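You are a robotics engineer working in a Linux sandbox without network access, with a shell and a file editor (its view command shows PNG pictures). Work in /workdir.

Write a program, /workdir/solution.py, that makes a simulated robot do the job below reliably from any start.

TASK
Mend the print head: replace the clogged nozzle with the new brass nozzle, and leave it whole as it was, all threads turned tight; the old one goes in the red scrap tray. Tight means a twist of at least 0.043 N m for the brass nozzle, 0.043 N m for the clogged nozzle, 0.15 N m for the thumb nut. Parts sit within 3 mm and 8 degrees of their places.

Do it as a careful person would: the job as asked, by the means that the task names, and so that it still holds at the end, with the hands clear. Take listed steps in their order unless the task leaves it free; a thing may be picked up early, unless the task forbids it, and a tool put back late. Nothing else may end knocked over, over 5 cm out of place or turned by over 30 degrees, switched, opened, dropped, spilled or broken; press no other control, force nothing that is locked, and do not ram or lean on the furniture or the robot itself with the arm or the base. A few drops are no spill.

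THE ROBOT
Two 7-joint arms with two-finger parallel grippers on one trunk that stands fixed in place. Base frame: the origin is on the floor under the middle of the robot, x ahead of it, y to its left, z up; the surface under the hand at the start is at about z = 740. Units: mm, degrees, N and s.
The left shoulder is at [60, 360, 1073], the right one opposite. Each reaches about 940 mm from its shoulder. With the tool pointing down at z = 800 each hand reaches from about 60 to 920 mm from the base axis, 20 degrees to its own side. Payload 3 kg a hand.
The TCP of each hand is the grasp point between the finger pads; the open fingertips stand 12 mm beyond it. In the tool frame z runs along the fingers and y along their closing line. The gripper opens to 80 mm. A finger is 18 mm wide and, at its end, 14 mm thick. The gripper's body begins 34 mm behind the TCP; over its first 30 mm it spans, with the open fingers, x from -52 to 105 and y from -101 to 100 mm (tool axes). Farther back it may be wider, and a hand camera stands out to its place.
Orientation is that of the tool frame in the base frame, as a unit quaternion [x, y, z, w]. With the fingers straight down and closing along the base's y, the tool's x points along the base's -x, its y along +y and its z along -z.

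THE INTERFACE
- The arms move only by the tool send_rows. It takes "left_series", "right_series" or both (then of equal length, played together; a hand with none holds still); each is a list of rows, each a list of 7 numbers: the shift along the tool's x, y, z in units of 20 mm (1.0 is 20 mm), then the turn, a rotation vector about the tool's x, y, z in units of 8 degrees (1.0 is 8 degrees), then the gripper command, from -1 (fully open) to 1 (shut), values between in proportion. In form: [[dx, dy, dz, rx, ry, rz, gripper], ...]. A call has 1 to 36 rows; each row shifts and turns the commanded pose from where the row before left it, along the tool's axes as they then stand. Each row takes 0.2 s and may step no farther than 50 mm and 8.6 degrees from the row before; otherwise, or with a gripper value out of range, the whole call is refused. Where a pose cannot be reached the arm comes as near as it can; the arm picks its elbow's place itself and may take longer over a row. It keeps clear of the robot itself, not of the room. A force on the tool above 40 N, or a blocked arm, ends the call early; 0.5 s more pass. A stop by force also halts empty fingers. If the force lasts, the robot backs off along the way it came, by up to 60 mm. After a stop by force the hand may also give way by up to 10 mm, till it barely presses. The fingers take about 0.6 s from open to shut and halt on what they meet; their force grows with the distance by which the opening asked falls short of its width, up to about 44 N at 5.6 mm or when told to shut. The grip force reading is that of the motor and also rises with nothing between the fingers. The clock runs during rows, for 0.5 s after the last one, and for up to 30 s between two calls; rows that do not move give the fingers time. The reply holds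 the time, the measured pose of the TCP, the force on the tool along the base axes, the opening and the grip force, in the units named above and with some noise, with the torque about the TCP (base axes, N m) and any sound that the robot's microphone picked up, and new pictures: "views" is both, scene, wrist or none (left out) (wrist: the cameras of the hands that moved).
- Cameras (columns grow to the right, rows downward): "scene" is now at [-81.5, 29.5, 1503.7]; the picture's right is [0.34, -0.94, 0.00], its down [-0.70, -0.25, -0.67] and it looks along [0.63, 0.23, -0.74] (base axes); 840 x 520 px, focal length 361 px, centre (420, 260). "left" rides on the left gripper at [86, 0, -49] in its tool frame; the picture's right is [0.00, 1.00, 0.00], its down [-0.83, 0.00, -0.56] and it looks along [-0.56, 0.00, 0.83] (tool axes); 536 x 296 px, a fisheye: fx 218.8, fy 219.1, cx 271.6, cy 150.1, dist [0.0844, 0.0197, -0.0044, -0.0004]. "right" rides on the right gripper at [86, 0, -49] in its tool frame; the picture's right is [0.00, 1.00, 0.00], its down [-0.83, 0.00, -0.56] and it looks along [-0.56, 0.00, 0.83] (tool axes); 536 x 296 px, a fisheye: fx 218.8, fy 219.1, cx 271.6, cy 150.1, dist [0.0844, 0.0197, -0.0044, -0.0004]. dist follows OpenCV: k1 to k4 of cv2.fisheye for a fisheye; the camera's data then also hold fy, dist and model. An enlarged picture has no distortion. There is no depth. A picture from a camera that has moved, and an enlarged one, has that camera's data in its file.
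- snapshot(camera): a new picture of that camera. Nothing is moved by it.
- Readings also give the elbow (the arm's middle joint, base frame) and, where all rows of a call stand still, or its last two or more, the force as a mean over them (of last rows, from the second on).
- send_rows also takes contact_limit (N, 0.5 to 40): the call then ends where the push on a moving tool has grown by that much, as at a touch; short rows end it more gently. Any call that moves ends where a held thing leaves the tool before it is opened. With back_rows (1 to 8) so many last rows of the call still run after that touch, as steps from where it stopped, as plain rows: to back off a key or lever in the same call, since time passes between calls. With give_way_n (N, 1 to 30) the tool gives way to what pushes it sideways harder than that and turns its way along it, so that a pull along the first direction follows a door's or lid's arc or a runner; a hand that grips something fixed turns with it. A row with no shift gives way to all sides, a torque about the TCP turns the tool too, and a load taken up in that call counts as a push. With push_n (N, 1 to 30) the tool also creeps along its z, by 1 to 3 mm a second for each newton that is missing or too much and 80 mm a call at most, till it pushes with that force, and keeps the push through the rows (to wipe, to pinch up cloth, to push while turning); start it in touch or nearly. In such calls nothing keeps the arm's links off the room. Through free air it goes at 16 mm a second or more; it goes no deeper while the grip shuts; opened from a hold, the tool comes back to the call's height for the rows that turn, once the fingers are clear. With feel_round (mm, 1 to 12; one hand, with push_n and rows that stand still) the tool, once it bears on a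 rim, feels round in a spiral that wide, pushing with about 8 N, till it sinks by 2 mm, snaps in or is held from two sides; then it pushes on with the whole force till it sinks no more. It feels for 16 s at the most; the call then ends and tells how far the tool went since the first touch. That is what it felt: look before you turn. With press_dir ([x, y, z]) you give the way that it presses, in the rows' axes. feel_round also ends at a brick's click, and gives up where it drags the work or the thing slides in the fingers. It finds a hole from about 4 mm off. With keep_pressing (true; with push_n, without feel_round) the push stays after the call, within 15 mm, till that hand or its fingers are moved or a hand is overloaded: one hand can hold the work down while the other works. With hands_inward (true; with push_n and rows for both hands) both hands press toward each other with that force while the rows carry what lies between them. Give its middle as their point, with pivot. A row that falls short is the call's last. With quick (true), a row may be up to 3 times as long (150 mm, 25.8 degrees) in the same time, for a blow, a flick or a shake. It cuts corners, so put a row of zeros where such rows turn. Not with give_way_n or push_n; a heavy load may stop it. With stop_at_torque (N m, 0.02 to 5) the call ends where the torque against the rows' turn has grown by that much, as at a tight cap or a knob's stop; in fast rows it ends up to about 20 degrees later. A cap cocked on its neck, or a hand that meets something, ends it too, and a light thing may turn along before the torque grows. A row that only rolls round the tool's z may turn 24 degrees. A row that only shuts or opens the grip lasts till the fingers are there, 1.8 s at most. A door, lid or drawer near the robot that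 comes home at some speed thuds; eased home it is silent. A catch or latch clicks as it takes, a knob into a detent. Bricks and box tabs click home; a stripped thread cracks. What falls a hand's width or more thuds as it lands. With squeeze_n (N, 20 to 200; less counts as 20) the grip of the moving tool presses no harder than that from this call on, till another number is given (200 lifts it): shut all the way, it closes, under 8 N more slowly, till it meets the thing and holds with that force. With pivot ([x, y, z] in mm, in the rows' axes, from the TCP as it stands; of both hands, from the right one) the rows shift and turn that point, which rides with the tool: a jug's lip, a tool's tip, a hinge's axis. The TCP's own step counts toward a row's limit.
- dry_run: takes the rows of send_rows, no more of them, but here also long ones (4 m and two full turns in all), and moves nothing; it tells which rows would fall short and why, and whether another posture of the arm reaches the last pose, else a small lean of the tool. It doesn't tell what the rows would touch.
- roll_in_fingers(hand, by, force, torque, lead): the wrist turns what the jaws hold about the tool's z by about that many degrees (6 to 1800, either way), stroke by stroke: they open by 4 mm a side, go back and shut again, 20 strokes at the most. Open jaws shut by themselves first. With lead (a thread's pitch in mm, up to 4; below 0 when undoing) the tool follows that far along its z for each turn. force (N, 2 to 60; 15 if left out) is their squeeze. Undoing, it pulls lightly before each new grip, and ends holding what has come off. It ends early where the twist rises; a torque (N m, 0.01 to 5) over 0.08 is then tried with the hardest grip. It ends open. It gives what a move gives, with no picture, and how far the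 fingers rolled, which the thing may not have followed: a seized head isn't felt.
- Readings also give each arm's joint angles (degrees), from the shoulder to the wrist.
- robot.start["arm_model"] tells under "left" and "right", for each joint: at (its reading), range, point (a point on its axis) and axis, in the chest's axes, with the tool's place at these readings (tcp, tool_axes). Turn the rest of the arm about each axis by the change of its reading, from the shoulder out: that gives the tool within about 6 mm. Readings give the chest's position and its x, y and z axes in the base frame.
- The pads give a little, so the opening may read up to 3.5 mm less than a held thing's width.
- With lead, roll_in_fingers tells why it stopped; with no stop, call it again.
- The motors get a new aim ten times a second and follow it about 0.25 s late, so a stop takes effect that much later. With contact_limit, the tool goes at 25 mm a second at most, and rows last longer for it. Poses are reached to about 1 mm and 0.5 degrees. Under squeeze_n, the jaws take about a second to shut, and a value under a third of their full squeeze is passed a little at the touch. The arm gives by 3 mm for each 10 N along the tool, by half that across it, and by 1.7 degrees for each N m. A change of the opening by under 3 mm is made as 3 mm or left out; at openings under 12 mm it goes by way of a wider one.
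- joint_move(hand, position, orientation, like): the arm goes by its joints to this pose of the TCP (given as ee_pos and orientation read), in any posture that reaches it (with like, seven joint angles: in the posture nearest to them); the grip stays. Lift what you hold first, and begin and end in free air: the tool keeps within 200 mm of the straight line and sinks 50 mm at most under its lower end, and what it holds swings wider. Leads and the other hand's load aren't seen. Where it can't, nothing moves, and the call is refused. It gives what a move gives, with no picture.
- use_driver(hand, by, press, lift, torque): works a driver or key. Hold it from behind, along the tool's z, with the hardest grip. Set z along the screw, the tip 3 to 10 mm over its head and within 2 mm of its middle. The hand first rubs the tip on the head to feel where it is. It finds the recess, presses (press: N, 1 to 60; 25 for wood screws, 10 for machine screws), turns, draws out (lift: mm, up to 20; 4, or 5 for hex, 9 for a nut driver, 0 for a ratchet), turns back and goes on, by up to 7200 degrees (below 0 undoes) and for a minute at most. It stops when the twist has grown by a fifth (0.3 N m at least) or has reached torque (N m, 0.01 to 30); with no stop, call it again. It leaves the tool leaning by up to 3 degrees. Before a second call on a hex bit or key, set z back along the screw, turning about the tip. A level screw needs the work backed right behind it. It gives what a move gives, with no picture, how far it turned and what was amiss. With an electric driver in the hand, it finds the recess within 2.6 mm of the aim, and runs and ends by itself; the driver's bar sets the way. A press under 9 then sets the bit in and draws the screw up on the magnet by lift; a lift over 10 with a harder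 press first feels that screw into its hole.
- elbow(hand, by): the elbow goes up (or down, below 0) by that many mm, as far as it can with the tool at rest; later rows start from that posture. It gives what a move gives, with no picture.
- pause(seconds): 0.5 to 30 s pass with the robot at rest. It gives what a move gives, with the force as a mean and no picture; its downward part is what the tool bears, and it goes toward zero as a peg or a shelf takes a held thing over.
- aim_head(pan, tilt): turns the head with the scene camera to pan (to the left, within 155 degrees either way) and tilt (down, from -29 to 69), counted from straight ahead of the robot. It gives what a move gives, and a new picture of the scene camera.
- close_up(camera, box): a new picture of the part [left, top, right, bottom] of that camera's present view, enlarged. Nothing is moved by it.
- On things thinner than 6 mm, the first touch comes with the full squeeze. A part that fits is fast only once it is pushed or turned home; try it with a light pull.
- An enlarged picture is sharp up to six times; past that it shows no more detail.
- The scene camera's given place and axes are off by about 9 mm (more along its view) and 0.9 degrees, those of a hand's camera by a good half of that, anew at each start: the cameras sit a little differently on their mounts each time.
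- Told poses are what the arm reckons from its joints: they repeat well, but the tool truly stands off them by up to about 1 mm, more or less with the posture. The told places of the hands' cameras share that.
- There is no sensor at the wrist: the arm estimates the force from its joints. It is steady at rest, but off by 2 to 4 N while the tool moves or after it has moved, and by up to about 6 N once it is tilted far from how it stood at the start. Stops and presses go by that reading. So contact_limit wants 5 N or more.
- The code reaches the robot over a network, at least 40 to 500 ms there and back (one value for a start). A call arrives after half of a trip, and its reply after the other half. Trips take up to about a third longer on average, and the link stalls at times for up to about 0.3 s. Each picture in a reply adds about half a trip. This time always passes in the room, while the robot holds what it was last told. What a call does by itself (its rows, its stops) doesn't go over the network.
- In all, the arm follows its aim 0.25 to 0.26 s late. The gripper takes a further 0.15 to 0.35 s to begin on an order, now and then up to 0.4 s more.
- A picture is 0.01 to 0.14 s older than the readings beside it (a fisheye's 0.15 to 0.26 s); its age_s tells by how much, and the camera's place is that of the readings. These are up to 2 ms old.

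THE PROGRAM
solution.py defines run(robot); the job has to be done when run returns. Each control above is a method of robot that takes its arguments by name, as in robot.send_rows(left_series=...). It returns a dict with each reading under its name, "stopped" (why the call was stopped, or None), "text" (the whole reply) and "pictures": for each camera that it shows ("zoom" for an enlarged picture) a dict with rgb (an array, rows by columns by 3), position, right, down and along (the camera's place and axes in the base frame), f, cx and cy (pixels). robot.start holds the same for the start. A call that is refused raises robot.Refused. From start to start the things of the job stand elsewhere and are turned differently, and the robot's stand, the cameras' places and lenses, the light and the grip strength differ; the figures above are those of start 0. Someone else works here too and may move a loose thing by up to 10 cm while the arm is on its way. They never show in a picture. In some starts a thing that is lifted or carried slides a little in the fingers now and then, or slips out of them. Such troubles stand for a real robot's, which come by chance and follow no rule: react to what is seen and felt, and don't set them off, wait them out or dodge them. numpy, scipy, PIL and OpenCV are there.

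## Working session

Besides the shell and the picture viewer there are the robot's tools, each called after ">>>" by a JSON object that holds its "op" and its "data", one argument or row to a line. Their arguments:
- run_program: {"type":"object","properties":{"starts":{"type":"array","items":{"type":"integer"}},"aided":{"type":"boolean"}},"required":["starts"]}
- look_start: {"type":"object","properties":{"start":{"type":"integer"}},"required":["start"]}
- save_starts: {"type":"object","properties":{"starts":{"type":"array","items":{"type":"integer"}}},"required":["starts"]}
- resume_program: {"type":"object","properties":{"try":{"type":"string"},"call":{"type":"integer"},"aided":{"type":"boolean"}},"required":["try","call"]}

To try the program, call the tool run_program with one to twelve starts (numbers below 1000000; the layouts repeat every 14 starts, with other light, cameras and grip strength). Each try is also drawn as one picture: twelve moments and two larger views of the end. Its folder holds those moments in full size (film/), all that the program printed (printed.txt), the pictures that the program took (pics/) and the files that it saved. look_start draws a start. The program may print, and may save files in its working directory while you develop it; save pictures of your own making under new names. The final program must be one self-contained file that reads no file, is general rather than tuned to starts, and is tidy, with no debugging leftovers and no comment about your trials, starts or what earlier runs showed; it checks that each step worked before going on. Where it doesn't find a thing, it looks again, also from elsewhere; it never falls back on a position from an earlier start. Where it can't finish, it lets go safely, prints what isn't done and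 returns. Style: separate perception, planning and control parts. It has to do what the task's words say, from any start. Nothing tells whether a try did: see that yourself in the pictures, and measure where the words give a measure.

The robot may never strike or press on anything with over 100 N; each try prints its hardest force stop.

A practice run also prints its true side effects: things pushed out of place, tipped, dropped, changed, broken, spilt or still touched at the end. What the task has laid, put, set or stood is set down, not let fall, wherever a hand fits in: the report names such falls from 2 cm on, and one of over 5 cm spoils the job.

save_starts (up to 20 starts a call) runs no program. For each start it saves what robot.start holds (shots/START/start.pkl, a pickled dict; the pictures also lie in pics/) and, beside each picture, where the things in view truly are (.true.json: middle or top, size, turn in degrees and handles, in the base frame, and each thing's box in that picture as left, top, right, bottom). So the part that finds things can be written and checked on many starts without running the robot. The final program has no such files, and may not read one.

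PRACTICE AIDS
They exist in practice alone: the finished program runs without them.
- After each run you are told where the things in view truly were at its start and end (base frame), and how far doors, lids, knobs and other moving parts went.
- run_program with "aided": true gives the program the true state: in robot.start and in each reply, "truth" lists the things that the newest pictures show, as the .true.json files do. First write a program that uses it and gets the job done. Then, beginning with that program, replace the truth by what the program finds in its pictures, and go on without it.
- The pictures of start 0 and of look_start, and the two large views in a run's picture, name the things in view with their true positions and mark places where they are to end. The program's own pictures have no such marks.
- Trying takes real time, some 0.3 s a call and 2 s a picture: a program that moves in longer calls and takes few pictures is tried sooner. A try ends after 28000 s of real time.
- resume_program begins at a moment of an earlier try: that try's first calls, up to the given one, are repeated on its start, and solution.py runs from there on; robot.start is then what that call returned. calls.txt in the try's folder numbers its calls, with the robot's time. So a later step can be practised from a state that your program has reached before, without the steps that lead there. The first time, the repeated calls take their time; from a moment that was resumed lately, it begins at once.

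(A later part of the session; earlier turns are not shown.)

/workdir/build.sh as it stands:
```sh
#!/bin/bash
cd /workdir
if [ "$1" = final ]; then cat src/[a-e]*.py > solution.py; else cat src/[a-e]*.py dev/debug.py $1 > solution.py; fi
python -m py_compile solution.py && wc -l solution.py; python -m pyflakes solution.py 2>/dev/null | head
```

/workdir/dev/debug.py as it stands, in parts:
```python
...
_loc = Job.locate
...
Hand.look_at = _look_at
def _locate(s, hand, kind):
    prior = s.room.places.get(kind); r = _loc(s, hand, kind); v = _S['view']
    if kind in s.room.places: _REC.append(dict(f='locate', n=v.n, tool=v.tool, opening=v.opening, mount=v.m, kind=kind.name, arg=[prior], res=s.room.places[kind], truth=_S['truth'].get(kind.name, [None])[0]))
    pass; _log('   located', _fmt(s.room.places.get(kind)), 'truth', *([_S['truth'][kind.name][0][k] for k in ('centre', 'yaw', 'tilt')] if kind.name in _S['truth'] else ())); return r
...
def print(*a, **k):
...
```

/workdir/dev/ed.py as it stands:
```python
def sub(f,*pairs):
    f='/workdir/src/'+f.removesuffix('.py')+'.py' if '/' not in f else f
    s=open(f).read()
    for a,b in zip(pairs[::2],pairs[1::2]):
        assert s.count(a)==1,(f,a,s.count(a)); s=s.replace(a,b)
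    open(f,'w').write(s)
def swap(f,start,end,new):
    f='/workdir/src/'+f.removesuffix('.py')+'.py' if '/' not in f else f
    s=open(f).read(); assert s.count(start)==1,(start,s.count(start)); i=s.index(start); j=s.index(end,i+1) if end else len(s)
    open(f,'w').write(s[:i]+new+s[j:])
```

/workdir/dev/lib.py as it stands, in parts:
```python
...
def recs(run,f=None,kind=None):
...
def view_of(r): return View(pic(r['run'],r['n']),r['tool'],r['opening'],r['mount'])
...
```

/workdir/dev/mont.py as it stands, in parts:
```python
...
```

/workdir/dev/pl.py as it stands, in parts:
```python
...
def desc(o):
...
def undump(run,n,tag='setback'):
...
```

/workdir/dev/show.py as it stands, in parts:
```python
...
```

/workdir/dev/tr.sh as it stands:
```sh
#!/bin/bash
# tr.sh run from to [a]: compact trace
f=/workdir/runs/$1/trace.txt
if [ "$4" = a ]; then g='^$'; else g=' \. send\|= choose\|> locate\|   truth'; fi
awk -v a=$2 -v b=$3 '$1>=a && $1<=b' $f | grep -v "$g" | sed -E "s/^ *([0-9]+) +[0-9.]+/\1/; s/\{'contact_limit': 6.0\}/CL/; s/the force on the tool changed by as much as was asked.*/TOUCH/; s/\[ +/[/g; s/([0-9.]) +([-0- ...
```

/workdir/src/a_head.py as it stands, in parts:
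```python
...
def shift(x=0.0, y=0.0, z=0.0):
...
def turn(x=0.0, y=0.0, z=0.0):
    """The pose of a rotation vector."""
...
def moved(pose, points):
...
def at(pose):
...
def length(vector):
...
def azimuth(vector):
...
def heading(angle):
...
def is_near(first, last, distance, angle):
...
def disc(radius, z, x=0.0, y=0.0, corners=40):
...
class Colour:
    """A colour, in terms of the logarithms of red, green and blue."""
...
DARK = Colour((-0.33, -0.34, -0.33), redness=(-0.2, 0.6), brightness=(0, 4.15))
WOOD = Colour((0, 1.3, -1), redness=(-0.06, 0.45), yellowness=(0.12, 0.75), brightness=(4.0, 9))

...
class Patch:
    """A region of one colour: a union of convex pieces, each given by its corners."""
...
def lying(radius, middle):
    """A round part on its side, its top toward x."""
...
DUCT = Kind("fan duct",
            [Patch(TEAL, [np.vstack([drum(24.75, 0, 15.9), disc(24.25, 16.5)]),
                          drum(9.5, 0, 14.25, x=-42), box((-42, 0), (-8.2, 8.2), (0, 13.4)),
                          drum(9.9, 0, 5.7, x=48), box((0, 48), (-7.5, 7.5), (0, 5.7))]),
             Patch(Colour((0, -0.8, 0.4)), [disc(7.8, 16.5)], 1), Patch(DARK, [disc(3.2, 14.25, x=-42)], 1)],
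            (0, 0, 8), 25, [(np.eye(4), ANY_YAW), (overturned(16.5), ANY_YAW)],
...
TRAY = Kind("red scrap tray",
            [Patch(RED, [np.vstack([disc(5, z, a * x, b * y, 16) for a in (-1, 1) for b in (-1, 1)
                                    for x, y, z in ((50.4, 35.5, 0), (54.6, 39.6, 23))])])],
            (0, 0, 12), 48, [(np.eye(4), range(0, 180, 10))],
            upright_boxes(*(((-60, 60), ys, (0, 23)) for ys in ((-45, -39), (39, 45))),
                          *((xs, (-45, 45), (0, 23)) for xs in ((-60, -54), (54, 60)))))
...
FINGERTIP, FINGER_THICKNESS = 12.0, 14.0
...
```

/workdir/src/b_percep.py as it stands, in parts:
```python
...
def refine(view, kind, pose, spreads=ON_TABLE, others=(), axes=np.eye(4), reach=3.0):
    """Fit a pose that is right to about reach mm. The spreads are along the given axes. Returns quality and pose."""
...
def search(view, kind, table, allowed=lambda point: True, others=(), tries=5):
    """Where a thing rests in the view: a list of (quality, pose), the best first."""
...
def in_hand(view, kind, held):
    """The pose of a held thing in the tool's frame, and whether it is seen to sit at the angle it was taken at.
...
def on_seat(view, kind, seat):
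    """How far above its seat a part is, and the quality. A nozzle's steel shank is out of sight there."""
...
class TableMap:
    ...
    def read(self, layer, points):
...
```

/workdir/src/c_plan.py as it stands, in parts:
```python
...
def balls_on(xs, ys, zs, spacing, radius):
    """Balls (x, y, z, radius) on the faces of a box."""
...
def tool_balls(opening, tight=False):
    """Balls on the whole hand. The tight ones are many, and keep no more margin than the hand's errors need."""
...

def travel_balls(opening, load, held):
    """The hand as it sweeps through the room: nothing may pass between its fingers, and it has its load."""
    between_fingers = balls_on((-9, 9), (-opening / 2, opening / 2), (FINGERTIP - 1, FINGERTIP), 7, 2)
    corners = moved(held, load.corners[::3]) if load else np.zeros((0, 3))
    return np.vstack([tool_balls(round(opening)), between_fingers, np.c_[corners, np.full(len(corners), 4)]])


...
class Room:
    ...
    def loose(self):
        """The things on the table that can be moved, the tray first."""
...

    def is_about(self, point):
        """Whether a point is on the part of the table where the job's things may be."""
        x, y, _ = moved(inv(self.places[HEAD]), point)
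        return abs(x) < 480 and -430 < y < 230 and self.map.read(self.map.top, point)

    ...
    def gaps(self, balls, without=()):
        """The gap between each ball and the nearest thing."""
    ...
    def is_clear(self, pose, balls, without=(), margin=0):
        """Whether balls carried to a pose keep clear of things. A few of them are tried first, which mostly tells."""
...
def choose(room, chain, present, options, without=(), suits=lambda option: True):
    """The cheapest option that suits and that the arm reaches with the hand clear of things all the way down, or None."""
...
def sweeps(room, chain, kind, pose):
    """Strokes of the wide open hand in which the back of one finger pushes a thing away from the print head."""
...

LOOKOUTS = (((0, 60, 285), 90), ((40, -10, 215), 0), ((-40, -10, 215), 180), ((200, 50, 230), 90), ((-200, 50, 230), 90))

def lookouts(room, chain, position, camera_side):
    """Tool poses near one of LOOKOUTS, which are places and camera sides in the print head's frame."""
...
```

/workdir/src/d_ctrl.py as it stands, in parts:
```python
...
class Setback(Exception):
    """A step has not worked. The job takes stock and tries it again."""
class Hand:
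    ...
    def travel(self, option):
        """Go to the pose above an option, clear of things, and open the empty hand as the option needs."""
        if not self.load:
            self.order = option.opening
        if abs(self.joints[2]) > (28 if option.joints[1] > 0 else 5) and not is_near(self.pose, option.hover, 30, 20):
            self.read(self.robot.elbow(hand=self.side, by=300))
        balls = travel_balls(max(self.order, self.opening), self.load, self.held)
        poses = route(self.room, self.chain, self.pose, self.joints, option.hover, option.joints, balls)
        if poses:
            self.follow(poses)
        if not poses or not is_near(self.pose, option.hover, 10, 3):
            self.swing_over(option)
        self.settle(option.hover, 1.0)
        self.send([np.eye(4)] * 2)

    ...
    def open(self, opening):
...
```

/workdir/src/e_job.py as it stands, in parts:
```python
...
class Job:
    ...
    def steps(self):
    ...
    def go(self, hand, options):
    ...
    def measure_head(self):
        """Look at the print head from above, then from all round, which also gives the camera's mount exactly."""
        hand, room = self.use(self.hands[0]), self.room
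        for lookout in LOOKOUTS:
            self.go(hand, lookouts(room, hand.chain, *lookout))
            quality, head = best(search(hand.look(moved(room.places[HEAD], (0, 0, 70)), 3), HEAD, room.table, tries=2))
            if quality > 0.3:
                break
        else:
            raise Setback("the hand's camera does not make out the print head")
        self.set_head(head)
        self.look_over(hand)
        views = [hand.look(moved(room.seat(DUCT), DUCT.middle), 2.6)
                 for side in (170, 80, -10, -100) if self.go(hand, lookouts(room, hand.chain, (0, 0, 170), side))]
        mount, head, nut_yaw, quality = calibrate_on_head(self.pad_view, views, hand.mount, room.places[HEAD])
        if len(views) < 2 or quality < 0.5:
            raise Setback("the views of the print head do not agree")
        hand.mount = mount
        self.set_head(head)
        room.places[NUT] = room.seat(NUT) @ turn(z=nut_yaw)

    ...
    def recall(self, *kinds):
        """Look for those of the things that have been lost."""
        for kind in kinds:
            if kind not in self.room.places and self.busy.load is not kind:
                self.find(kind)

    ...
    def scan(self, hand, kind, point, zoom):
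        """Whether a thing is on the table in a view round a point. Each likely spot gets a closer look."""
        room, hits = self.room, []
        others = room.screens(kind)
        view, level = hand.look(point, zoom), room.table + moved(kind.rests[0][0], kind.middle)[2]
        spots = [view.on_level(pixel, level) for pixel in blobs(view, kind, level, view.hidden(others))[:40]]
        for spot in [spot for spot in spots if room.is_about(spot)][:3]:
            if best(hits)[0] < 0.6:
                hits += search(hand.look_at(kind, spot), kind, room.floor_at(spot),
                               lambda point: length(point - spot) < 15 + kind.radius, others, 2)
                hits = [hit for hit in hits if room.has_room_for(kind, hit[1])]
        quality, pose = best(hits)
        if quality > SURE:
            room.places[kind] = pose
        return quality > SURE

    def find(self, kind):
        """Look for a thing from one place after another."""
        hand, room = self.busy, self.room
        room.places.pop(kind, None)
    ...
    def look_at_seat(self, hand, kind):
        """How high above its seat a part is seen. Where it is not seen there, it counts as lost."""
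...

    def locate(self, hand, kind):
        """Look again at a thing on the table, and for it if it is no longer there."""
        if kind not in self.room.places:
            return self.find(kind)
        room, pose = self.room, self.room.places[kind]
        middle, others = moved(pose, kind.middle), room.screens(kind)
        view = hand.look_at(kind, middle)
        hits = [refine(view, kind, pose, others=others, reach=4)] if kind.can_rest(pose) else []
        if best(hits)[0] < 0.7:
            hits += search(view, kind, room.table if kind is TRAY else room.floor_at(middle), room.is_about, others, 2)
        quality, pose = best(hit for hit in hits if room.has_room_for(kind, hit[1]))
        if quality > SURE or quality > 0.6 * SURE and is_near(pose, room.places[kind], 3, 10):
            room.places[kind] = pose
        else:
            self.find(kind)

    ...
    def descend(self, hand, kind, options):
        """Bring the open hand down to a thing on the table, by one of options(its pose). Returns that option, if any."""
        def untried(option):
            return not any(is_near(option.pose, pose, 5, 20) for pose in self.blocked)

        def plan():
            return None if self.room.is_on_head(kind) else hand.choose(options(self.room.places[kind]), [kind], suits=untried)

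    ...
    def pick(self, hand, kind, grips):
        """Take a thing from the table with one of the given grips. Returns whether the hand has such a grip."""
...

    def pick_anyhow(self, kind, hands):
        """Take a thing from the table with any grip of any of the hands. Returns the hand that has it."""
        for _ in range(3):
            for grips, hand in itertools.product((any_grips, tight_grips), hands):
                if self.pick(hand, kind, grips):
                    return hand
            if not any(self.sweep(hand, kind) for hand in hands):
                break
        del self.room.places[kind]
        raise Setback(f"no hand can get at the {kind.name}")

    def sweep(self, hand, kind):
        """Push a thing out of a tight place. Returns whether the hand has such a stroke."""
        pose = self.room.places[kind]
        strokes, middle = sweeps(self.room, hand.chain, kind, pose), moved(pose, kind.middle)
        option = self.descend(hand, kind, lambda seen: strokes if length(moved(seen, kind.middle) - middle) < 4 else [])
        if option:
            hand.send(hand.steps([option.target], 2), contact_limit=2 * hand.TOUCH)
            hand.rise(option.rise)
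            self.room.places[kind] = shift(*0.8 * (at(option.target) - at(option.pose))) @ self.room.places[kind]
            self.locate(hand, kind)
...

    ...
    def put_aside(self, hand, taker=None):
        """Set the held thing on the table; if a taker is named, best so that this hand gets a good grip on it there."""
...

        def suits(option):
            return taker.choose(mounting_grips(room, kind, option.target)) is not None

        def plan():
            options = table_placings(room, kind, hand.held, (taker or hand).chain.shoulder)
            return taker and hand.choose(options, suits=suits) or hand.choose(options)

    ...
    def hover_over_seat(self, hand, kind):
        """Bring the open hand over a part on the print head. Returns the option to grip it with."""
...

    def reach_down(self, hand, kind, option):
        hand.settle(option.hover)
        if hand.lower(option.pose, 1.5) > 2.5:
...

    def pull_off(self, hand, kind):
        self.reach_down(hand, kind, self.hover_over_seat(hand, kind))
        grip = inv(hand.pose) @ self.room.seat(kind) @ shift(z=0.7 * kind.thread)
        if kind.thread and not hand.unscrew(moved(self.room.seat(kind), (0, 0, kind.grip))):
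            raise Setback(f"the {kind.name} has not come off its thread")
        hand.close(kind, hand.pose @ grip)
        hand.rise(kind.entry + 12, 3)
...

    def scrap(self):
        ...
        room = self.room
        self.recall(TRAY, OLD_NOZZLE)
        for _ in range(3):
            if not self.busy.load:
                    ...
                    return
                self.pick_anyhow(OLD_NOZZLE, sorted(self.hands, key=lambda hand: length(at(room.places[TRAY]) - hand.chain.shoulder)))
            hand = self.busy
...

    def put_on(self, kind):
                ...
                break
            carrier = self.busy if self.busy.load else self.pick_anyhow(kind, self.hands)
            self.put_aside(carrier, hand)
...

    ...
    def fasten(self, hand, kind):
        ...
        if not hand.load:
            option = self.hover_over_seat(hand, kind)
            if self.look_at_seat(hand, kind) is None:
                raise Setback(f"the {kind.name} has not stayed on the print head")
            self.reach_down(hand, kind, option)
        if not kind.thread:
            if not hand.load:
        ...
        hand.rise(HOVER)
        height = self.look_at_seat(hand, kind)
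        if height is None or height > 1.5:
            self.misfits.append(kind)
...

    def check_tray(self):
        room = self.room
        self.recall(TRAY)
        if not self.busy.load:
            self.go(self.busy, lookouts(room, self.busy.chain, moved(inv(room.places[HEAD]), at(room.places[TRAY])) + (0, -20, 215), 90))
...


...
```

```bash
cd /workdir && grep -h "squeeze_n" runs/033_start54/trace.txt | head -3 | cut -c1-140; python dev/show.py 033_start54:13,14,62,110 R=70
```

```text
  29  779.4    . send r 1 {'squeeze_n': 200.0} [624.4 -10.2 755. ] s165 l-0 w 27.4 F [ 0.6 -1.3  0.9]  
  74  853.8    . send r 1 {'squeeze_n': 200.0} [ 629.7 -109.7  754.4] s175 l0 w 27.4 F [-0.5 -0.5 -1.2]  
 124  934.8    . send r 1 {'squeeze_n': 200.0} [625.8 -32.1 754.4] s170 l0 w 27.7 F [ 1.4 -0.1 -0.4]  
```

View /workdir/pics/m.png

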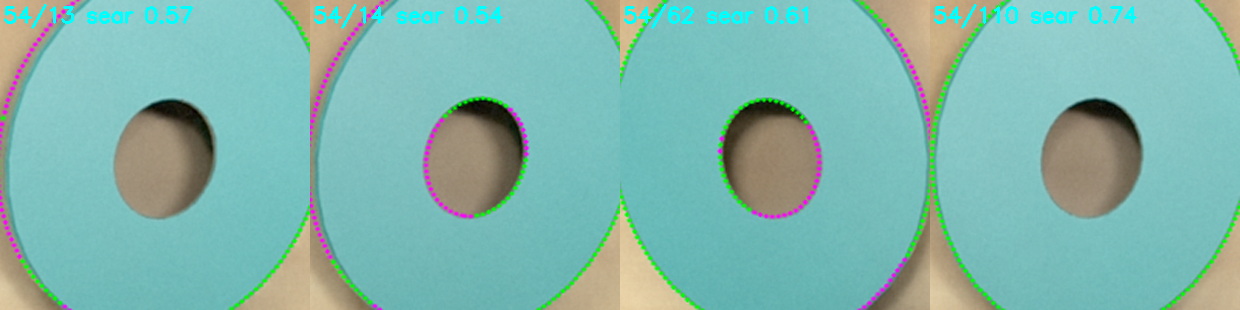

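```bash
cd /workdir && cat > /tmp/e.py <<'EOF'
exec(open('/workdir/dev/ed.py').read())
sub('a_head','''             Patch(Colour((0, -0.8, 0.4)), [disc(7.8, 16.5)], 1), Patch(DARK, [disc(3.2, 14.25, x=-42)], 1)],''',
'''             Patch(HOLE, [disc(7.8, 16.5)], 1), Patch(HOLE, [disc(3.2, 14.25, x=-42)], 1), Patch(HOLE, [disc(12, 0)], -1)],''',
'''WOOD = Colour(''','''HOLE = Colour((0.45, -1.05, 0.4))       # whatever shows through a hole in teal
WOOD = Colour(''')
sub('c_plan','''    between_fingers = balls_on((-9, 9), (-opening / 2, opening / 2), (FINGERTIP - 1, FINGERTIP), 7, 2)
''','','''np.vstack([tool_balls(round(opening)), between_fingers, ''','''np.vstack([tool_balls(round(opening)), jaw_balls(opening), ''',
'''def travel_balls(''','''def jaw_balls(opening):
    """Balls on the space between the fingertips."""
    return balls_on((-9, 9), (-opening / 2, opening / 2), (FINGERTIP - 1, FINGERTIP), 7, 2)


def travel_balls(''')
sub('e_job','''        def untried(option):
            return not any(is_near(option.pose, pose, 5, 20) for pose in self.blocked)
''','''        def suits(option):
            tried = any(is_near(option.pose, pose, 5, 20) for pose in self.blocked)
            return not tried and self.room.is_clear(option.pose, jaw_balls(option.opening), [kind])
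''','suits=untried','suits=suits')
EOF
python /tmp/e.py; cat > dev/rd.py <<'EOF'
exec(open('/workdir/dev/lib.py').read())
runs=sorted(os.path.basename(r) for r in glob.glob('/workdir/runs/026_*')+glob.glob('/workdir/runs/03[23]_*'))
for run in runs:
    out=[]
    for r in recs(run,None,'duct'):
        v=view_of(r)
        if r['f']=='search':
            if not r['res']: continue
            h=search(v,DUCT,740.5,tries=2); up=[q for q,p in h if p[2,2]>0]; dn=[q for q,p in h if p[2,2]<0]
            out.append(f"s{r['n']} {r['res'][0][0]:.2f}>{max(up,default=0):.2f}/{max(dn,default=0):.2f}")
        elif r['f']=='locate': out.append(f"l {refine(v,DUCT,r['res'])[0]:.2f}")
        elif r['f']=='in_hand':
            p,f=in_hand(v,DUCT,r['arg'][0]); out.append(f"h {int(r['res'][1])}{int(f)} {length(at(p)-at(r['res'][0])):.1f}")
        else:
            h,q=on_seat(v,DUCT,r['arg'][0]); out.append(f"o {r['res'][0]:.1f},{r['res'][1]:.2f}>{h:.1f},{q:.2f}")
    print(run[4:],' | '.join(out)[:330])
EOF
python dev/rd.py
```

```text
start42 h 11 0.0 | h 11 0.0 | l 0.79 | h 11 0.0 | h 11 0.0 | o -0.3,0.83>-0.3,0.78
start43 h 11 0.0 | h 11 0.0 | l 0.75 | h 11 0.0 | h 11 0.0 | h 11 0.0 | l 0.76 | l 0.76 | h 11 0.0 | h 11 0.0 | o -0.2,0.81>-0.3,0.70
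start44 h 11 0.0 | h 11 0.0 | l 0.78 | h 11 0.0 | h 11 0.0 | o 0.1,0.82>-0.0,0.77
start45 
start46 h 11 0.0 | h 11 0.0 | l 0.80 | h 11 0.0 | h 11 0.0 | o -0.1,0.81>-0.1,0.72
start47 h 11 0.0 | h 11 0.0 | l 0.66 | h 11 0.0 | h 11 0.0 | o -0.1,0.88>-0.1,0.79
start48 h 11 0.0 | h 11 0.0 | l 0.82 | h 11 0.1 | h 11 0.0 | o -0.1,0.80>-0.1,0.76
start49 h 11 0.0 | h 11 0.0 | l 0.74 | h 11 0.0 | h 11 0.0 | o -0.1,0.82>-0.0,0.70
start50 h 11 0.0 | h 11 0.0 | l 0.82 | h 11 0.0 | h 11 0.0 | o -0.0,0.84>-0.1,0.70
start51 h 11 0.0 | h 11 0.0 | l 0.68 | h 11 0.0 | h 11 0.0 | o 0.2,0.73>0.2,0.60
start52 h 11 0.0 | h 11 0.0 | s329 0.98>0.96/0.41 | l 0.96 | l 0.75 | h 11 0.0 | l 0.69 | l 0.71 | h 11 0.0 | h 11 0.1 | o -0.0,0.86>-0.1,0.79
start53 h 11 0.0 | h 11 0.0 | l 0.78 | h 11 0.1 | h 11 0.0 | o -0.4,0.82>-0.5,0.74
start54 h 11 0.0 | h 11 0.0
start55 
start59 h 11 0.0 | h 11 0.0 | l 0.84 | h 11 0.0 | h 11 0.1 | o -0.3,0.73>-0.4,0.64
start62 h 11 0.0 | h 11 0.1 | h 11 0.1 | l 0.77 | h 11 0.1 | h 11 0.0 | o 0.2,0.79>0.2,0.68
start54 o 0.5,0.00>0.5,0.00 | s13 0.57>0.65/0.32 | s14 0.54>0.74/0.33 | l 0.33 | o 4.0,0.00>2.2,0.00 | s62 0.61>0.65/0.36 | l 0.66 | o 0.7,0.00>0.7,0.00 | s110 0.74>0.75/0.44 | l 0.44 | s156 0.54>0.60/0.60 | l 0.33 | s308 0.66>0.73/0.34 | l 0.71 | o 0.6,0.00>0.6,0.00 | s369 0.74>0.74/0.43 | l 0.43
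```

```bash
cd /workdir && sed -i 's/Patch(HOLE, \[disc(3.2, 14.25, x=-42)\], 1)/Patch(DARK, [disc(3.2, 14.25, x=-42)], 1)/' src/a_head.py && python dev/rd.py | cut -c1-260 | tail -9; python dev/show.py R=70 033_start54:156,308,369; grep -n " 155 " runs/033_start54/trace.txt | grep truth | cut -c1-150
```

```text
start50 h 11 0.0 | h 11 0.0 | l 0.87 | h 11 0.0 | h 11 0.0 | o -0.0,0.84>-0.1,0.77
start51 h 11 0.0 | h 11 0.0 | l 0.75 | h 11 0.0 | h 11 0.0 | o 0.2,0.73>0.2,0.65
start52 h 11 0.0 | h 11 0.0 | s329 0.98>0.95/0.41 | l 0.96 | l 0.79 | h 11 0.0 | l 0.75 | l 0.74 | h 11 0.0 | h 11 0.0 | o -0.0,0.86>-0.1,0.81
start53 h 11 0.0 | h 11 0.0 | l 0.83 | h 11 0.0 | h 11 0.0 | o -0.4,0.82>-0.4,0.77
start54 h 11 0.0 | h 11 0.0
start55 
start59 h 11 0.0 | h 11 0.0 | l 0.88 | h 11 0.0 | h 11 0.1 | o -0.3,0.73>-0.3,0.69
start62 h 11 0.0 | h 11 0.0 | h 11 0.0 | l 0.81 | h 11 0.0 | h 11 0.0 | o 0.2,0.79>0.2,0.73
start54 o 0.5,0.00>0.5,0.00 | s13 0.57>0.67/0.32 | s14 0.54>0.72/0.33 | l 0.33 | o 4.0,0.00>2.4,0.00 | s62 0.61>0.67/0.36 | l 0.68 | o 0.7,0.00>0.6,0.00 | s110 0.74>0.77/0.44 | l 0.44 | s156 0.54>0.60/0.60 | l 0.38 | s308 0.66>0.74/0.34 | l 0.73 | o 0.6,0.00>0
505: 155  979.6      truth [597.0, -99.0, 748.0] yaw -180.0 tilt 0 mine [ 592.5 -100.8  748.9] tilt 0.0 
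506: 155  979.6     located [595.4 -99.4 740.7]z[  0   0 100]y-155 truth [597.0, -99.0, 748.0] -180.0 0
```

View /workdir/pics/m.png

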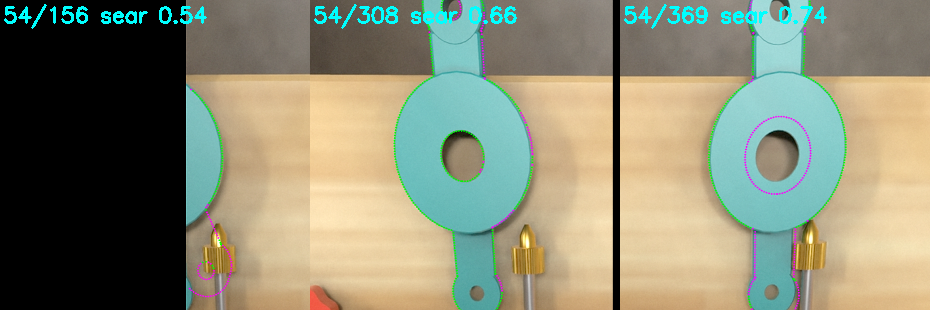

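```bash
cd /workdir && cat > /tmp/e.py <<'EOF'
exec(open('/workdir/dev/ed.py').read())
sub('e_job','''    def locate(self, hand, kind):
        """Look again at a thing on the table, and for it if it is no longer there."""''','''    def locate(self, hand, kind, again=True):
        """Look at a thing on the table; again if it is off the middle of the view, and for it if it is no longer there."""''',
'''            room.places[kind] = pose
        else:
            self.find(kind)
''','''            room.places[kind] = pose
            if again and length(moved(pose, kind.middle) - middle) > 20:
                self.locate(hand, kind, False)
        else:
            self.find(kind)
''')
sub('/workdir/dev/debug.py','def _locate(s, hand, kind):','def _locate(s, hand, kind, *a):','_loc(s, hand, kind)','_loc(s, hand, kind, *a)')
EOF
python /tmp/e.py; cat > dev/mc.py <<'EOF'
exec(open('/workdir/dev/pl.py').read())
room,ch,d=undump('032_start54',300)
def ok(chain,opts,kind):
    return choose(room,chain,np.array([20,35,0,95,0,55,-45.]),opts,[kind],suits=lambda o: room.is_clear(o.pose,jaw_balls(o.opening),[kind]))
def attempt(kind):
    pose=room.places[kind]
    for name,g in (('mount',mounting_grips),('any',any_grips),('tight',tight_grips)):
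        for s in (('right',) if name=='mount' else ('right','left')):
            o=ok(ch[s],g(room,kind,pose),kind)
            if o: return name,s,o
    for s in ('right','left'):
        o=ok(ch[s],sweeps(room,ch[s],kind,pose),kind)
        if o: return 'sweep',s,o
    return 'NONE','',None
print({k.name:(at(p).round(),round(azimuth(p[:3,0]))) for k,p in room.places.items()})
room.places[NEW_NOZZLE]=shift(660.4,-48,740.67)@turn(z=azimuth(np.array([-95,-31,0])))@shift(z=6.5)@turn(y=90)
t=time.time(); a=attempt(NEW_NOZZLE); print(a[:2],desc(a[2]),time.time()-t)
rng=np.random.default_rng(0); res=[]
while len(res)<40:
    r,a=rng.uniform(30,100),rng.uniform(0,360); p=np.array([635,15,740.67])+r*heading(a)
    pose=shift(*p)@turn(z=rng.uniform(0,360))@lying(6.5,18.5); c=moved(pose,NEW_NOZZLE.corners[::7])
    if c[:,0].min()<578 or room.gaps(np.c_[c,np.zeros(len(c))],[NEW_NOZZLE]).min()<2: continue
    room.places[NEW_NOZZLE]=pose; a=attempt(NEW_NOZZLE); res.append(a[0])
    if a[0] in('NONE','sweep'): print(a[:2],p.round(),round(azimuth(pose[:3,2])))
import collections; print(collections.Counter(res))
EOF
time python dev/mc.py
```

```text
{'print head': (array([730., -50., 741.]), 90), 'leaflet': (array([967.,  48., 740.]), -7), 'holder': (array([ 730., -218.,  740.]), 92), 'red scrap tray': (array([689., 143., 741.]), 113), 'thumb nut': (array([ 651., -170.,  740.]), 150), 'fan duct': (array([630., -90., 741.]), 30), 'silicone sock': (array([ 650., -271.,  741.]), 60), 'clogged nozzle': (array([689., 143., 751.]), -113), 'brass nozzle': (array([656.,  18., 747.]), -178)}
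('NONE', '') NONE 91.16618657112122
('sweep', 'right') [659. -39. 741.] -134
('sweep', 'right') [660. -44. 741.] -143
Counter({'any': 19, 'mount': 18, 'sweep': 2, 'tight': 1})
real	3m34.336s
user	3m31.684s
sys	0m2.286s
```

```bash
cd /workdir && cat > /tmp/e.py <<'EOF'
exec(open('/workdir/dev/ed.py').read())
swap('e_job','    def pick_anyhow(','    def sweep(','''    def pick_anyhow(self, kind, hands):
        """Take a thing from the table with any grip of any of the hands. Returns the hand that has it, if one has."""
        ways = itertools.product((any_grips, tight_grips), hands)
        return next((hand for grips, hand in ways if self.pick(hand, kind, grips)), None)

    def fetch(self, kind, hands):
        """Take a thing from the table, and make room for that if need be. Returns the hand that has it."""
        for _ in range(4):
            hand = self.pick_anyhow(kind, hands)
            if hand:
                return hand
            if any(self.pick_anyhow(other, hands) for other in self.room.neighbours(kind)):
                self.put_aside(self.busy, self.hands[0])
            elif not any(self.sweep(hand, kind) for hand in hands):
                break
        self.room.places.pop(kind, None)
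        raise Setback(f"no hand can get at the {kind.name}")

''')
sub('e_job','self.pick_anyhow(OLD_NOZZLE, sorted','self.fetch(OLD_NOZZLE, sorted','else self.pick_anyhow(kind, self.hands)','else self.fetch(kind, self.hands)',
'''        """Look for those of the things that have been lost."""
''','''        """Get ready to work with some things: lay down any other, and look for those that have been lost."""
        if self.busy.load not in (None, *kinds):
            self.put_aside(self.busy)
''','        self.recall(TRAY)\n','        self.recall(TRAY, OLD_NOZZLE)\n')
sub('c_plan','''    def is_about(self, point):''','''    def neighbours(self, kind):
        """The loose parts that lie close enough to a thing to be in the fingers' way."""
        ball = np.r_[moved(self.places[kind], kind.middle), kind.radius][None]
        return [other for other in self.loose() if other not in (kind, TRAY) and self.gaps(ball, set(self.places) - {other})[0] < 30]

    def is_about(self, point):''')
EOF
python /tmp/e.py; ls runs/032_start54/*.pkl; grep -n "^ *2[3-6][0-9] " runs/032_start54/calls.txt | head -3; cat > /tmp/code.txt <<'EOF'
job.steps = (lambda s: lambda: s)(job.steps()[7:]); room.places.pop(NEW_NOZZLE); job.run()
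EOF
python dev/mkres.py 032_start54 dump_300_setback.pkl "$(cat /tmp/code.txt)" && ./build.sh dev/res.py && echo '{"031_start9":224,"033_start54":300,"034_start54":263}' > dev/off.json
```

```text
runs/032_start54/dump_300_setback.pkl
runs/032_start54/dump_313_setback.pkl
runs/032_start54/dump_324_setback.pkl
runs/032_start54/dump_331_setback.pkl
runs/032_start54/dump_339_setback.pkl
runs/032_start54/dump_347_setback.pkl
runs/032_start54/rec.pkl
runs/032_start54/start.pkl
230:230 605.8 s send_rows
231:231 613.6 s send_rows
232:232 616.9 s send_rows
1876 solution.py
```

>>> {"op": "resume_program", "data": {
  "try": "032_start54",
  "call": 263,
  "aided": true
}}

```text
start 54: the program ran to its end; ended at 1315 s after 290 calls; force stops 0; side effects: none; picture: runs/034_start54/film.png
truly, at the start (base frame, mm): fan duct middle [730.0, -47.0, 846.0], turned -90.0 degrees; brass nozzle middle [819.0, 24.0, 746.0], turned -93.0 degrees; thumb nut middle [730.0, -2.0, 852.0], turned -90.0 degrees; red scrap tray top [692.0, 146.0, 744.0], turned -67.0 degrees; red scrap tray middle [692.0, 146.0, 751.0], turned -67.0 degrees
truly, at the end (base frame, mm): fan duct middle [731.0, -47.0, 846.0], turned -90.0 degrees; brass nozzle middle [730.0, -50.0, 839.0], turned -110.0 degrees; thumb nut middle [730.0, -2.0, 852.0], turned -56.0 degrees; clogged nozzle middle [680.0, 127.0, 751.0], turned -28.0 degrees; red scrap tray top [693.0, 146.0, 744.0], turned -67.0 degrees
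[209] Setback: the thumb nut has not stayed on the print head
[290] The print head is mended.
calls 290 time 1315.0 cpu 84
```

```bash
cd /workdir && W=180 dev/tr.sh 034_start54 0 70 | grep -v "descend\|> scan\|= scan\|= pick\|> pick "; W=180 dev/tr.sh 034_start54 188 222 a| grep -v "descend\|> scan\|= scan\|= pick\|> pick "
```

```text
0 > put_on brass
0  > find brass
5   = on_seat pic6 brass [730.1 -50.3 820.7]z[0 0 100]y90 -> (-0.00 0.00)
7    = search pic8 brass 740.67 <lambda> .. 2 -> ((0.89 [661.1 -48.6 747.2]z[-95 -30 0]y7) (0.38 [623.7 -78.3 747.2]z[53 85 0]y53) (0.37 [620.3 -76.5 747.2]z[63 78 0]y-127))
7  > fetch brass (right left)
7   > pick_anyhow brass (right left)
7   > pick_anyhow duct (right left)
11         located [629.7 -92.4 740.8]z[0 0 100]y30 truth [632.0, -91.0, 748.0] -151.0 0
15         located [629.4 -92.6 740.9]z[0 0 100]y30 truth [632.0, -91.0, 748.0] -151.0 0
17      = lower right [629.5 -92.6 756.4]z[0 0 -100]y-150 2 -> 0.42
19   > put_aside right right
19    > set_down right plan
23     = in_hand pic24 duct [-0.4 0. 16.]z[0 0 -100]y-180 -> ([-0.4 0.1 16.]z[0 0 -100]y-180 True)
29     = lower right [629.7 9.9 755.2]z[0 0 -100]y150 4 -> 1.61
31    = set_down  -> True
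31   > pick_anyhow brass (right left)
38         located [660.4 -48.7 747.1]z[-95 -32 0]y-164 truth [643.0, -54.0, 747.0] 108.0 90
41      = lower right [637.1 -56.5 754.3]z[0 0 -100]y-161 2 -> 0.83
44  = fetch  -> right
44  > put_aside right right
44   > set_down right plan
51    = in_hand pic52 brass [-24.1 -0. 7.6]z[100 0   0]y-98 -> ([-24.1 -0.1 7.6]z[100 0   0]y-98 True)
54    = lower right [630.5 -90.3 753.2]z[0 0 -100]y180 4 -> 1.36
56   = set_down  -> True
57     located [654.9 -91.1 746.8]z[-100 0    1]y-131 truth [636.0, -90.0, 746.0] 90.0 90
64       located [654.5 -91. 746.7]z[-100 0    1]y-132 truth [636.0, -90.0, 746.0] 90.0 90
66    = lower right [629.7 -90.9 755.]z[9 0 -100]y180 2 -> -0.41
68  > seat right brass
69   = in_hand pic70 brass [-24. 0. 10.1]z[100 0  -9]y1 -> ([-24. -0.1 10.1]z[100 0  -9]y1 True)
188   . send r 1 {'squeeze_n': 200.0} [652. -168.4 759.] s-117 l-0 w 24.8 F [1.1 -0.7 -0.3]
189   . send r 6  [651.6 -168.6 790.2] s-117 l0 w 24.8 F [1.8 -1.9 -1.6]
189  > seat right nut
190   = in_hand pic191 nut [0.6 0. 19.]z[0 0 -100]y90 -> ([0.6 -0.1 19.]z[0 0 -100]y87 True)
190      truth [651.0, -169.0, 780.0] yaw -72.0 tilt 0 mine [651.5 -169.2 779.7] tilt 0.2 intool [0.6 0.4 10.2]
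190   = choose right (nut duct sock clogged) -> <c0.2 [729.9 -1.8 868.6] s-83 l-0 w33 q[27,51,2,69,-2,60,-68]>
191   . send r 17  [730. -2.1 887.9] s-83 l-0 w 24.8 F [1.3 -1.2 -0.7] [16 52 19 69 -17 61 -61]
192   . send r 1  [729.5 -1.1 886.1] s-83 l-0 w 24.8 F [1.5 -0.3 -1.5]
193   . send r 2  [729.6 -1.2 886.2] s-83 l-0 w 24.8 F [1.4 -0.4 -1.6]
194   = in_hand pic195 nut [0.6 -0.1 19.]z[0 0 -100]y87 -> ([0.6 -0.1 19.]z[0 0 -100]y87 False) 1.1s
194      truth [730.0, -2.0, 876.0] yaw -38.0 tilt 0 mine [729.9 -1.7 875.7] tilt 0.2 intool [0.9 -0.2 10.2]
194   = choose right (nut duct sock clogged) -> <c0.1 [729.9 -1.8 868.6] s-83 l-0 w33 q[26,51,3,69,-3,60,-67]>
195   . send r 1  [730. -2.7 876.9] s-83 l-0 w 24.8 F [2. 0.2 -0.7]
196   . send r 1  [729.5 -1.3 876.3] s-83 l-0 w 24.8 F [2.1 0.1 -1.4]
197   . send r 1  [729.8 -2.6 877.6] s-83 l-0 w 24.8 F [2.2 0. -1.9]
198   . send r 1  [729.8 -1.7 876.6] s-83 l0 w 24.8 F [1.5 0.1 -1.8]
199    . send r 2 CL [729.9 -1.6 873.4] s-83 l0 w 24.8 F [2.2 -0.3 -2.2]
200    . send r 5 CL [729.8 -1.6 867.8] s-83 l0 w 24.8 F [1.8 0.3 -2.1]   TOUCH
200   = lower right [729.9 -1.8 867.6]z[0 0 -100]y-83 3 2 -> 0.19
201   . send r 1  [729.8 -1.5 867.8] s-83 l0 w 33.7 F [1.7 0.1 -2.1]
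202   . send r 6  [730. -1.6 899.9] s-83 l0 w 33.7 F [1.5 -0.4 -0.6]
202  = seat  -> True
202  > fasten right nut
202   > hover_over_seat right nut
202    = choose right (nut duct sock clogged) -> <c0.1 [730.1 -2.3 868.4] s-80 l-0 w37 q[26,50,4,68,-3,62,-71]>
203    . send r 4  [729.4 -2.2 900.4] s-80 l-0 w 37.6 F [2.2 -0.6 -1.2]
204    . send r 1  [730.5 -3. 900.2] s-80 l-0 w 37.6 F [2.2 -0.5 -2.1]
205    . send r 1  [730.4 -2.3 900.4] s-80 l-0 w 37.6 F [2.1 -0.8 -2.3]
206    . send r 1  [729.3 -2.2 900.1] s-80 l-0 w 37.6 F [1.8 -0.4 -2.5]
207    . send r 1  [730.4 -2.1 900.3] s-80 l-0 w 37.6 F [1.6 -0.2 -2.8]
208    . send r 2  [730.5 -2.3 900.4] s-80 l-0 w 37.6 F [1.5 -0.3 -2.8]
208   = hover_over_seat  -> <c0.1 [730.1 -2.3 868.4] s-80 l-0 w37 q[26,50,4,68,-3,62,-71]>
209   = on_seat pic210 nut [730.1 -2.3 844.6]z[0 0 100]y90 -> (4.76 0.20)
209      truth [730.0, -2.0, 857.0] yaw -38.0 tilt 0
209  ! fasten Setback('the thumb nut has not stayed on the print head')
209 ! put_on Setback('the thumb nut has not stayed on the print head')
209 PRINT Setback: the thumb nut has not stayed on the print head
209 > back_off
210  . send r 6  [730.7 -2.4 935.3] s-80 l-0 w 37.6 F [1.9 0.3 -2.8]
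210 > take_stock
210  = choose right -> <c0.5 [670.1 -50.3 1025.7] s180 l-0 w80 q[25,26,2,89,-1,65,28]>
211  . send r 19  [669.7 -50. 1025.3] s180 l-0 w 79.5 F [0.6 -1.5 -0.3] [23 26 5 89 -3 65 29]
212  . send r 1  [669.9 -49.8 1026.6] s180 l-0 w 79.5 F [0.9 -1.3 0.]
213  . send r 1  [670.1 -51.1 1025.1] s-180 l0 w 79.5 F [1. -1.2 0.2]
214  . send r 1  [669.8 -49.8 1026.3] s180 l-0 w 79.5 F [0.9 -1.6 0.2]
215  . send r 1  [669.7 -49.9 1025.1] s180 l-0 w 79.5 F [1. -1.2 0.5]
216  . send r 2  [669.8 -50.3 1025.7] s180 l-0 w 79.5 F [1. -1.2 0.4]
216  > locate right tray
217   = search pic218 tray 740.67  -> ((0.50 [692.7 145.4 740.6]z[0 0 100]y113) (0.49 [692.7 145.4 740.6]z[0 0 100]y113) (0.39 [673.1 153.4 740.7]z[0 0 100]y-157) (0.26 [678.1 180.
217      truth [693.0, 146.0, 751.0] yaw -67.0 tilt 0 mine [692.7 145.4 752.1] tilt 0.0
217     located [692.7 145.4 740.6]z[0 0 100]y113 truth [693.0, 146.0, 751.0] -67.0 0
217  > locate right clogged
218     located [689.4 142.9 751.2]z[-48 -88 0]y-115 truth [680.0, 127.0, 751.0] -28.0 90
218 > put_on nut
218  > find nut
218   = choose right -> <c0.0 [670.1 -50.3 1025.7] s180 l-0 w80 q[24,26,3,89,-2,65,28]>
219   . send r 1  [670.3 -50.3 1025.2] s-180 l0 w 79.5 F [1.3 -0.6 0.5]
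220   . send r 1  [670.3 -50.3 1025.4] s180 l-0 w 79.5 F [0.9 -0.9 -0.1]
221   . send r 1  [670.3 -50.2 1025.4] s180 l-0 w 79.5 F [1. -0.9 -0.1]
222   . send r 2  [670.3 -50.2 1025.4] s180 l-0 w 79.5 F [1. -0.8 0.]
```

```bash
cd /workdir && grep "on_seat.*nut" runs/03[24]*/trace.txt runs/026*/trace.txt | sed -E 's/runs\/([0-9]+)_start([0-9]+)\/trace.txt: *([0-9]+).*-> /\2:\3 /' | tr '\n' ' '; python dev/show.py 034_start54:191,195,210,$(grep "on_seat.*nut" runs/034_start54/trace.txt | sed -E 's/.*pic([0-9]+).*/\1/' | tail -2 | paste -sd,)
```

```text
50:366 (4.94 0.94)  50:414 (-0.04 0.79)  51:411 (5.08 0.84)  51:450 (-0.56 0.90)  52:406 (5.02 0.96)  52:446 (-0.07 0.95)  53:378 (4.78 0.69)  53:421 (0.10 0.94)  59:351 (4.68 0.84)  59:387 (-0.64 0.89)  62:356 (4.91 0.97)  62:403 (-0.49 0.80)  54:209 (4.76 0.20)  54:223 (4.66 0.98)  54:230 (5.03 0.98)  54:278 (-0.14 0.94)  42:361 (5.37 0.96)  42:404 (0.08 0.89)  43:437 (5.06 0.99)  43:475 (0.42 0.80)  44:390 (4.92 0.99)  44:430 (0.29 0.90)  46:401 (4.49 0.90)  46:450 (-0.77 0.96)  47:354 (4.98 0.91)  47:396 (0.48 0.90)  48:359 (5.16 0.96)  48:402 (0.62 0.92)  49:387 (5.52 0.91)  49:425 (0.33 0.62)  
```

View /workdir/pics/m.png

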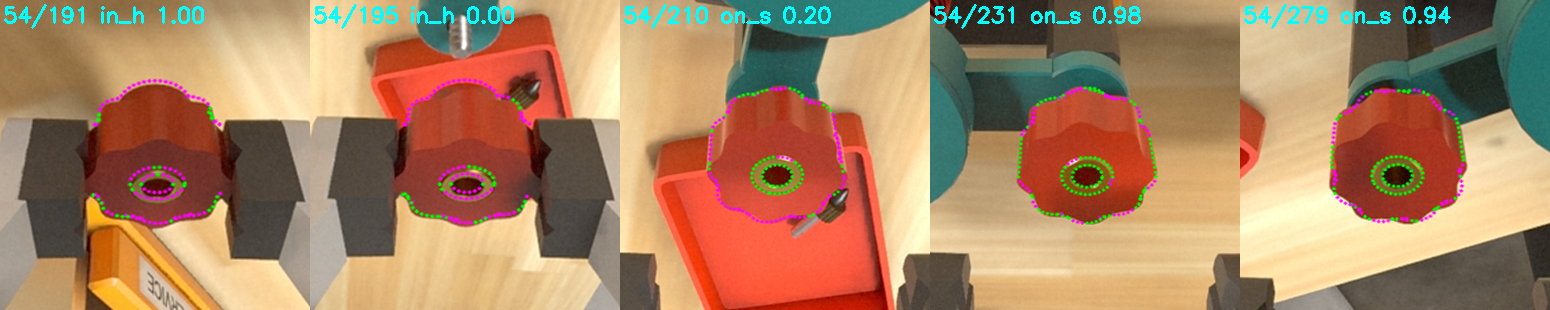

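```bash
cd /workdir && grep -h "Setback" runs/02[346]*/printed.txt runs/03*/printed.txt | sed -E 's/^\[[0-9]+\] //' | sort | uniq -c | sort -rn | head -20; cat > /tmp/e.py <<'EOF'
exec(open('/workdir/dev/ed.py').read())
sub('e_job','''    def locate(self, hand, kind, again=True):''','''    def inspect_seat(self, hand, kind):
        """The same, from other sides too if need be: a part does not show against a thing of its own colour."""
        height = self.look_at_seat(hand, kind)
        for side in (90, 0, 180):
            if height is None and self.go(hand, lookouts(self.room, hand.chain, CLOSE_OVER, side)):
                height = self.look_at_seat(hand, kind)
        return height

    def locate(self, hand, kind, again=True):''',
'lookouts(room, hand.chain, (0, 0, 170), side)','lookouts(room, hand.chain, CLOSE_OVER, side)',
'''            option = self.hover_over_seat(hand, kind)
            if self.look_at_seat(hand, kind) is None:
                raise Setback(f"the {kind.name} has not stayed on the print head")
            self.reach_down(hand, kind, option)
''','''            self.hover_over_seat(hand, kind)
            if self.inspect_seat(hand, kind) is None:
                raise Setback(f"the {kind.name} has not stayed on the print head")
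            self.reach_down(hand, kind)
''','''        height = self.look_at_seat(hand, kind)
        if height is None or height > 1.5:''','''        height = self.inspect_seat(hand, kind)
        if height is None or height > 1.5:''',
'''    def reach_down(self, hand, kind, option):
''','''    def reach_down(self, hand, kind):
        option = self.hover_over_seat(hand, kind)
''','self.reach_down(hand, kind, self.hover_over_seat(hand, kind))','self.reach_down(hand, kind)')
sub('c_plan','''LOOKOUTS = (((0, 60''','''CLOSE_OVER = (0, 0, 170)
LOOKOUTS = (((0, 60''')
sub('d_ctrl','''        if not self.load:
            self.order = option.opening
        if abs''','''        if is_near(self.pose, option.hover, 2, 1) and (self.load or self.order == option.opening):
            return
        if not self.load:
            self.order = option.opening
        if abs''')
EOF
python /tmp/e.py; ./build.sh
```

```text
     31 Setback: no hand can get at the brass nozzle
     11 Setback: the hand meets something on its way down to the brass nozzle
     10 Setback: the brass nozzle is not to be seen
      8 Setback: the brass nozzle has not stayed on the print head
      6 Setback: the thing keeps changing its place
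      6 Setback: the right camera does not make out its fingers
      6 Setback: the hand's camera does not make out the print head
      5 Setback: the jaws have missed the brass nozzle
      3 Setback: the thumb nut has slipped out of the fingers
      1 Setback: the thumb nut has not stayed on the print head
      1 Setback: the left arm was stopped: stopped in row 2 (left hand): the arm was blocked; the commanded pose is no
      1 Setback: the left arm was stopped: stopped in row 2 (left hand): the arm was blocked (forearm on something out
      1 Setback: the brass nozzle has slipped out of the fingers
      1 Setback: it found no way there; nothing moved
1877 solution.py
```

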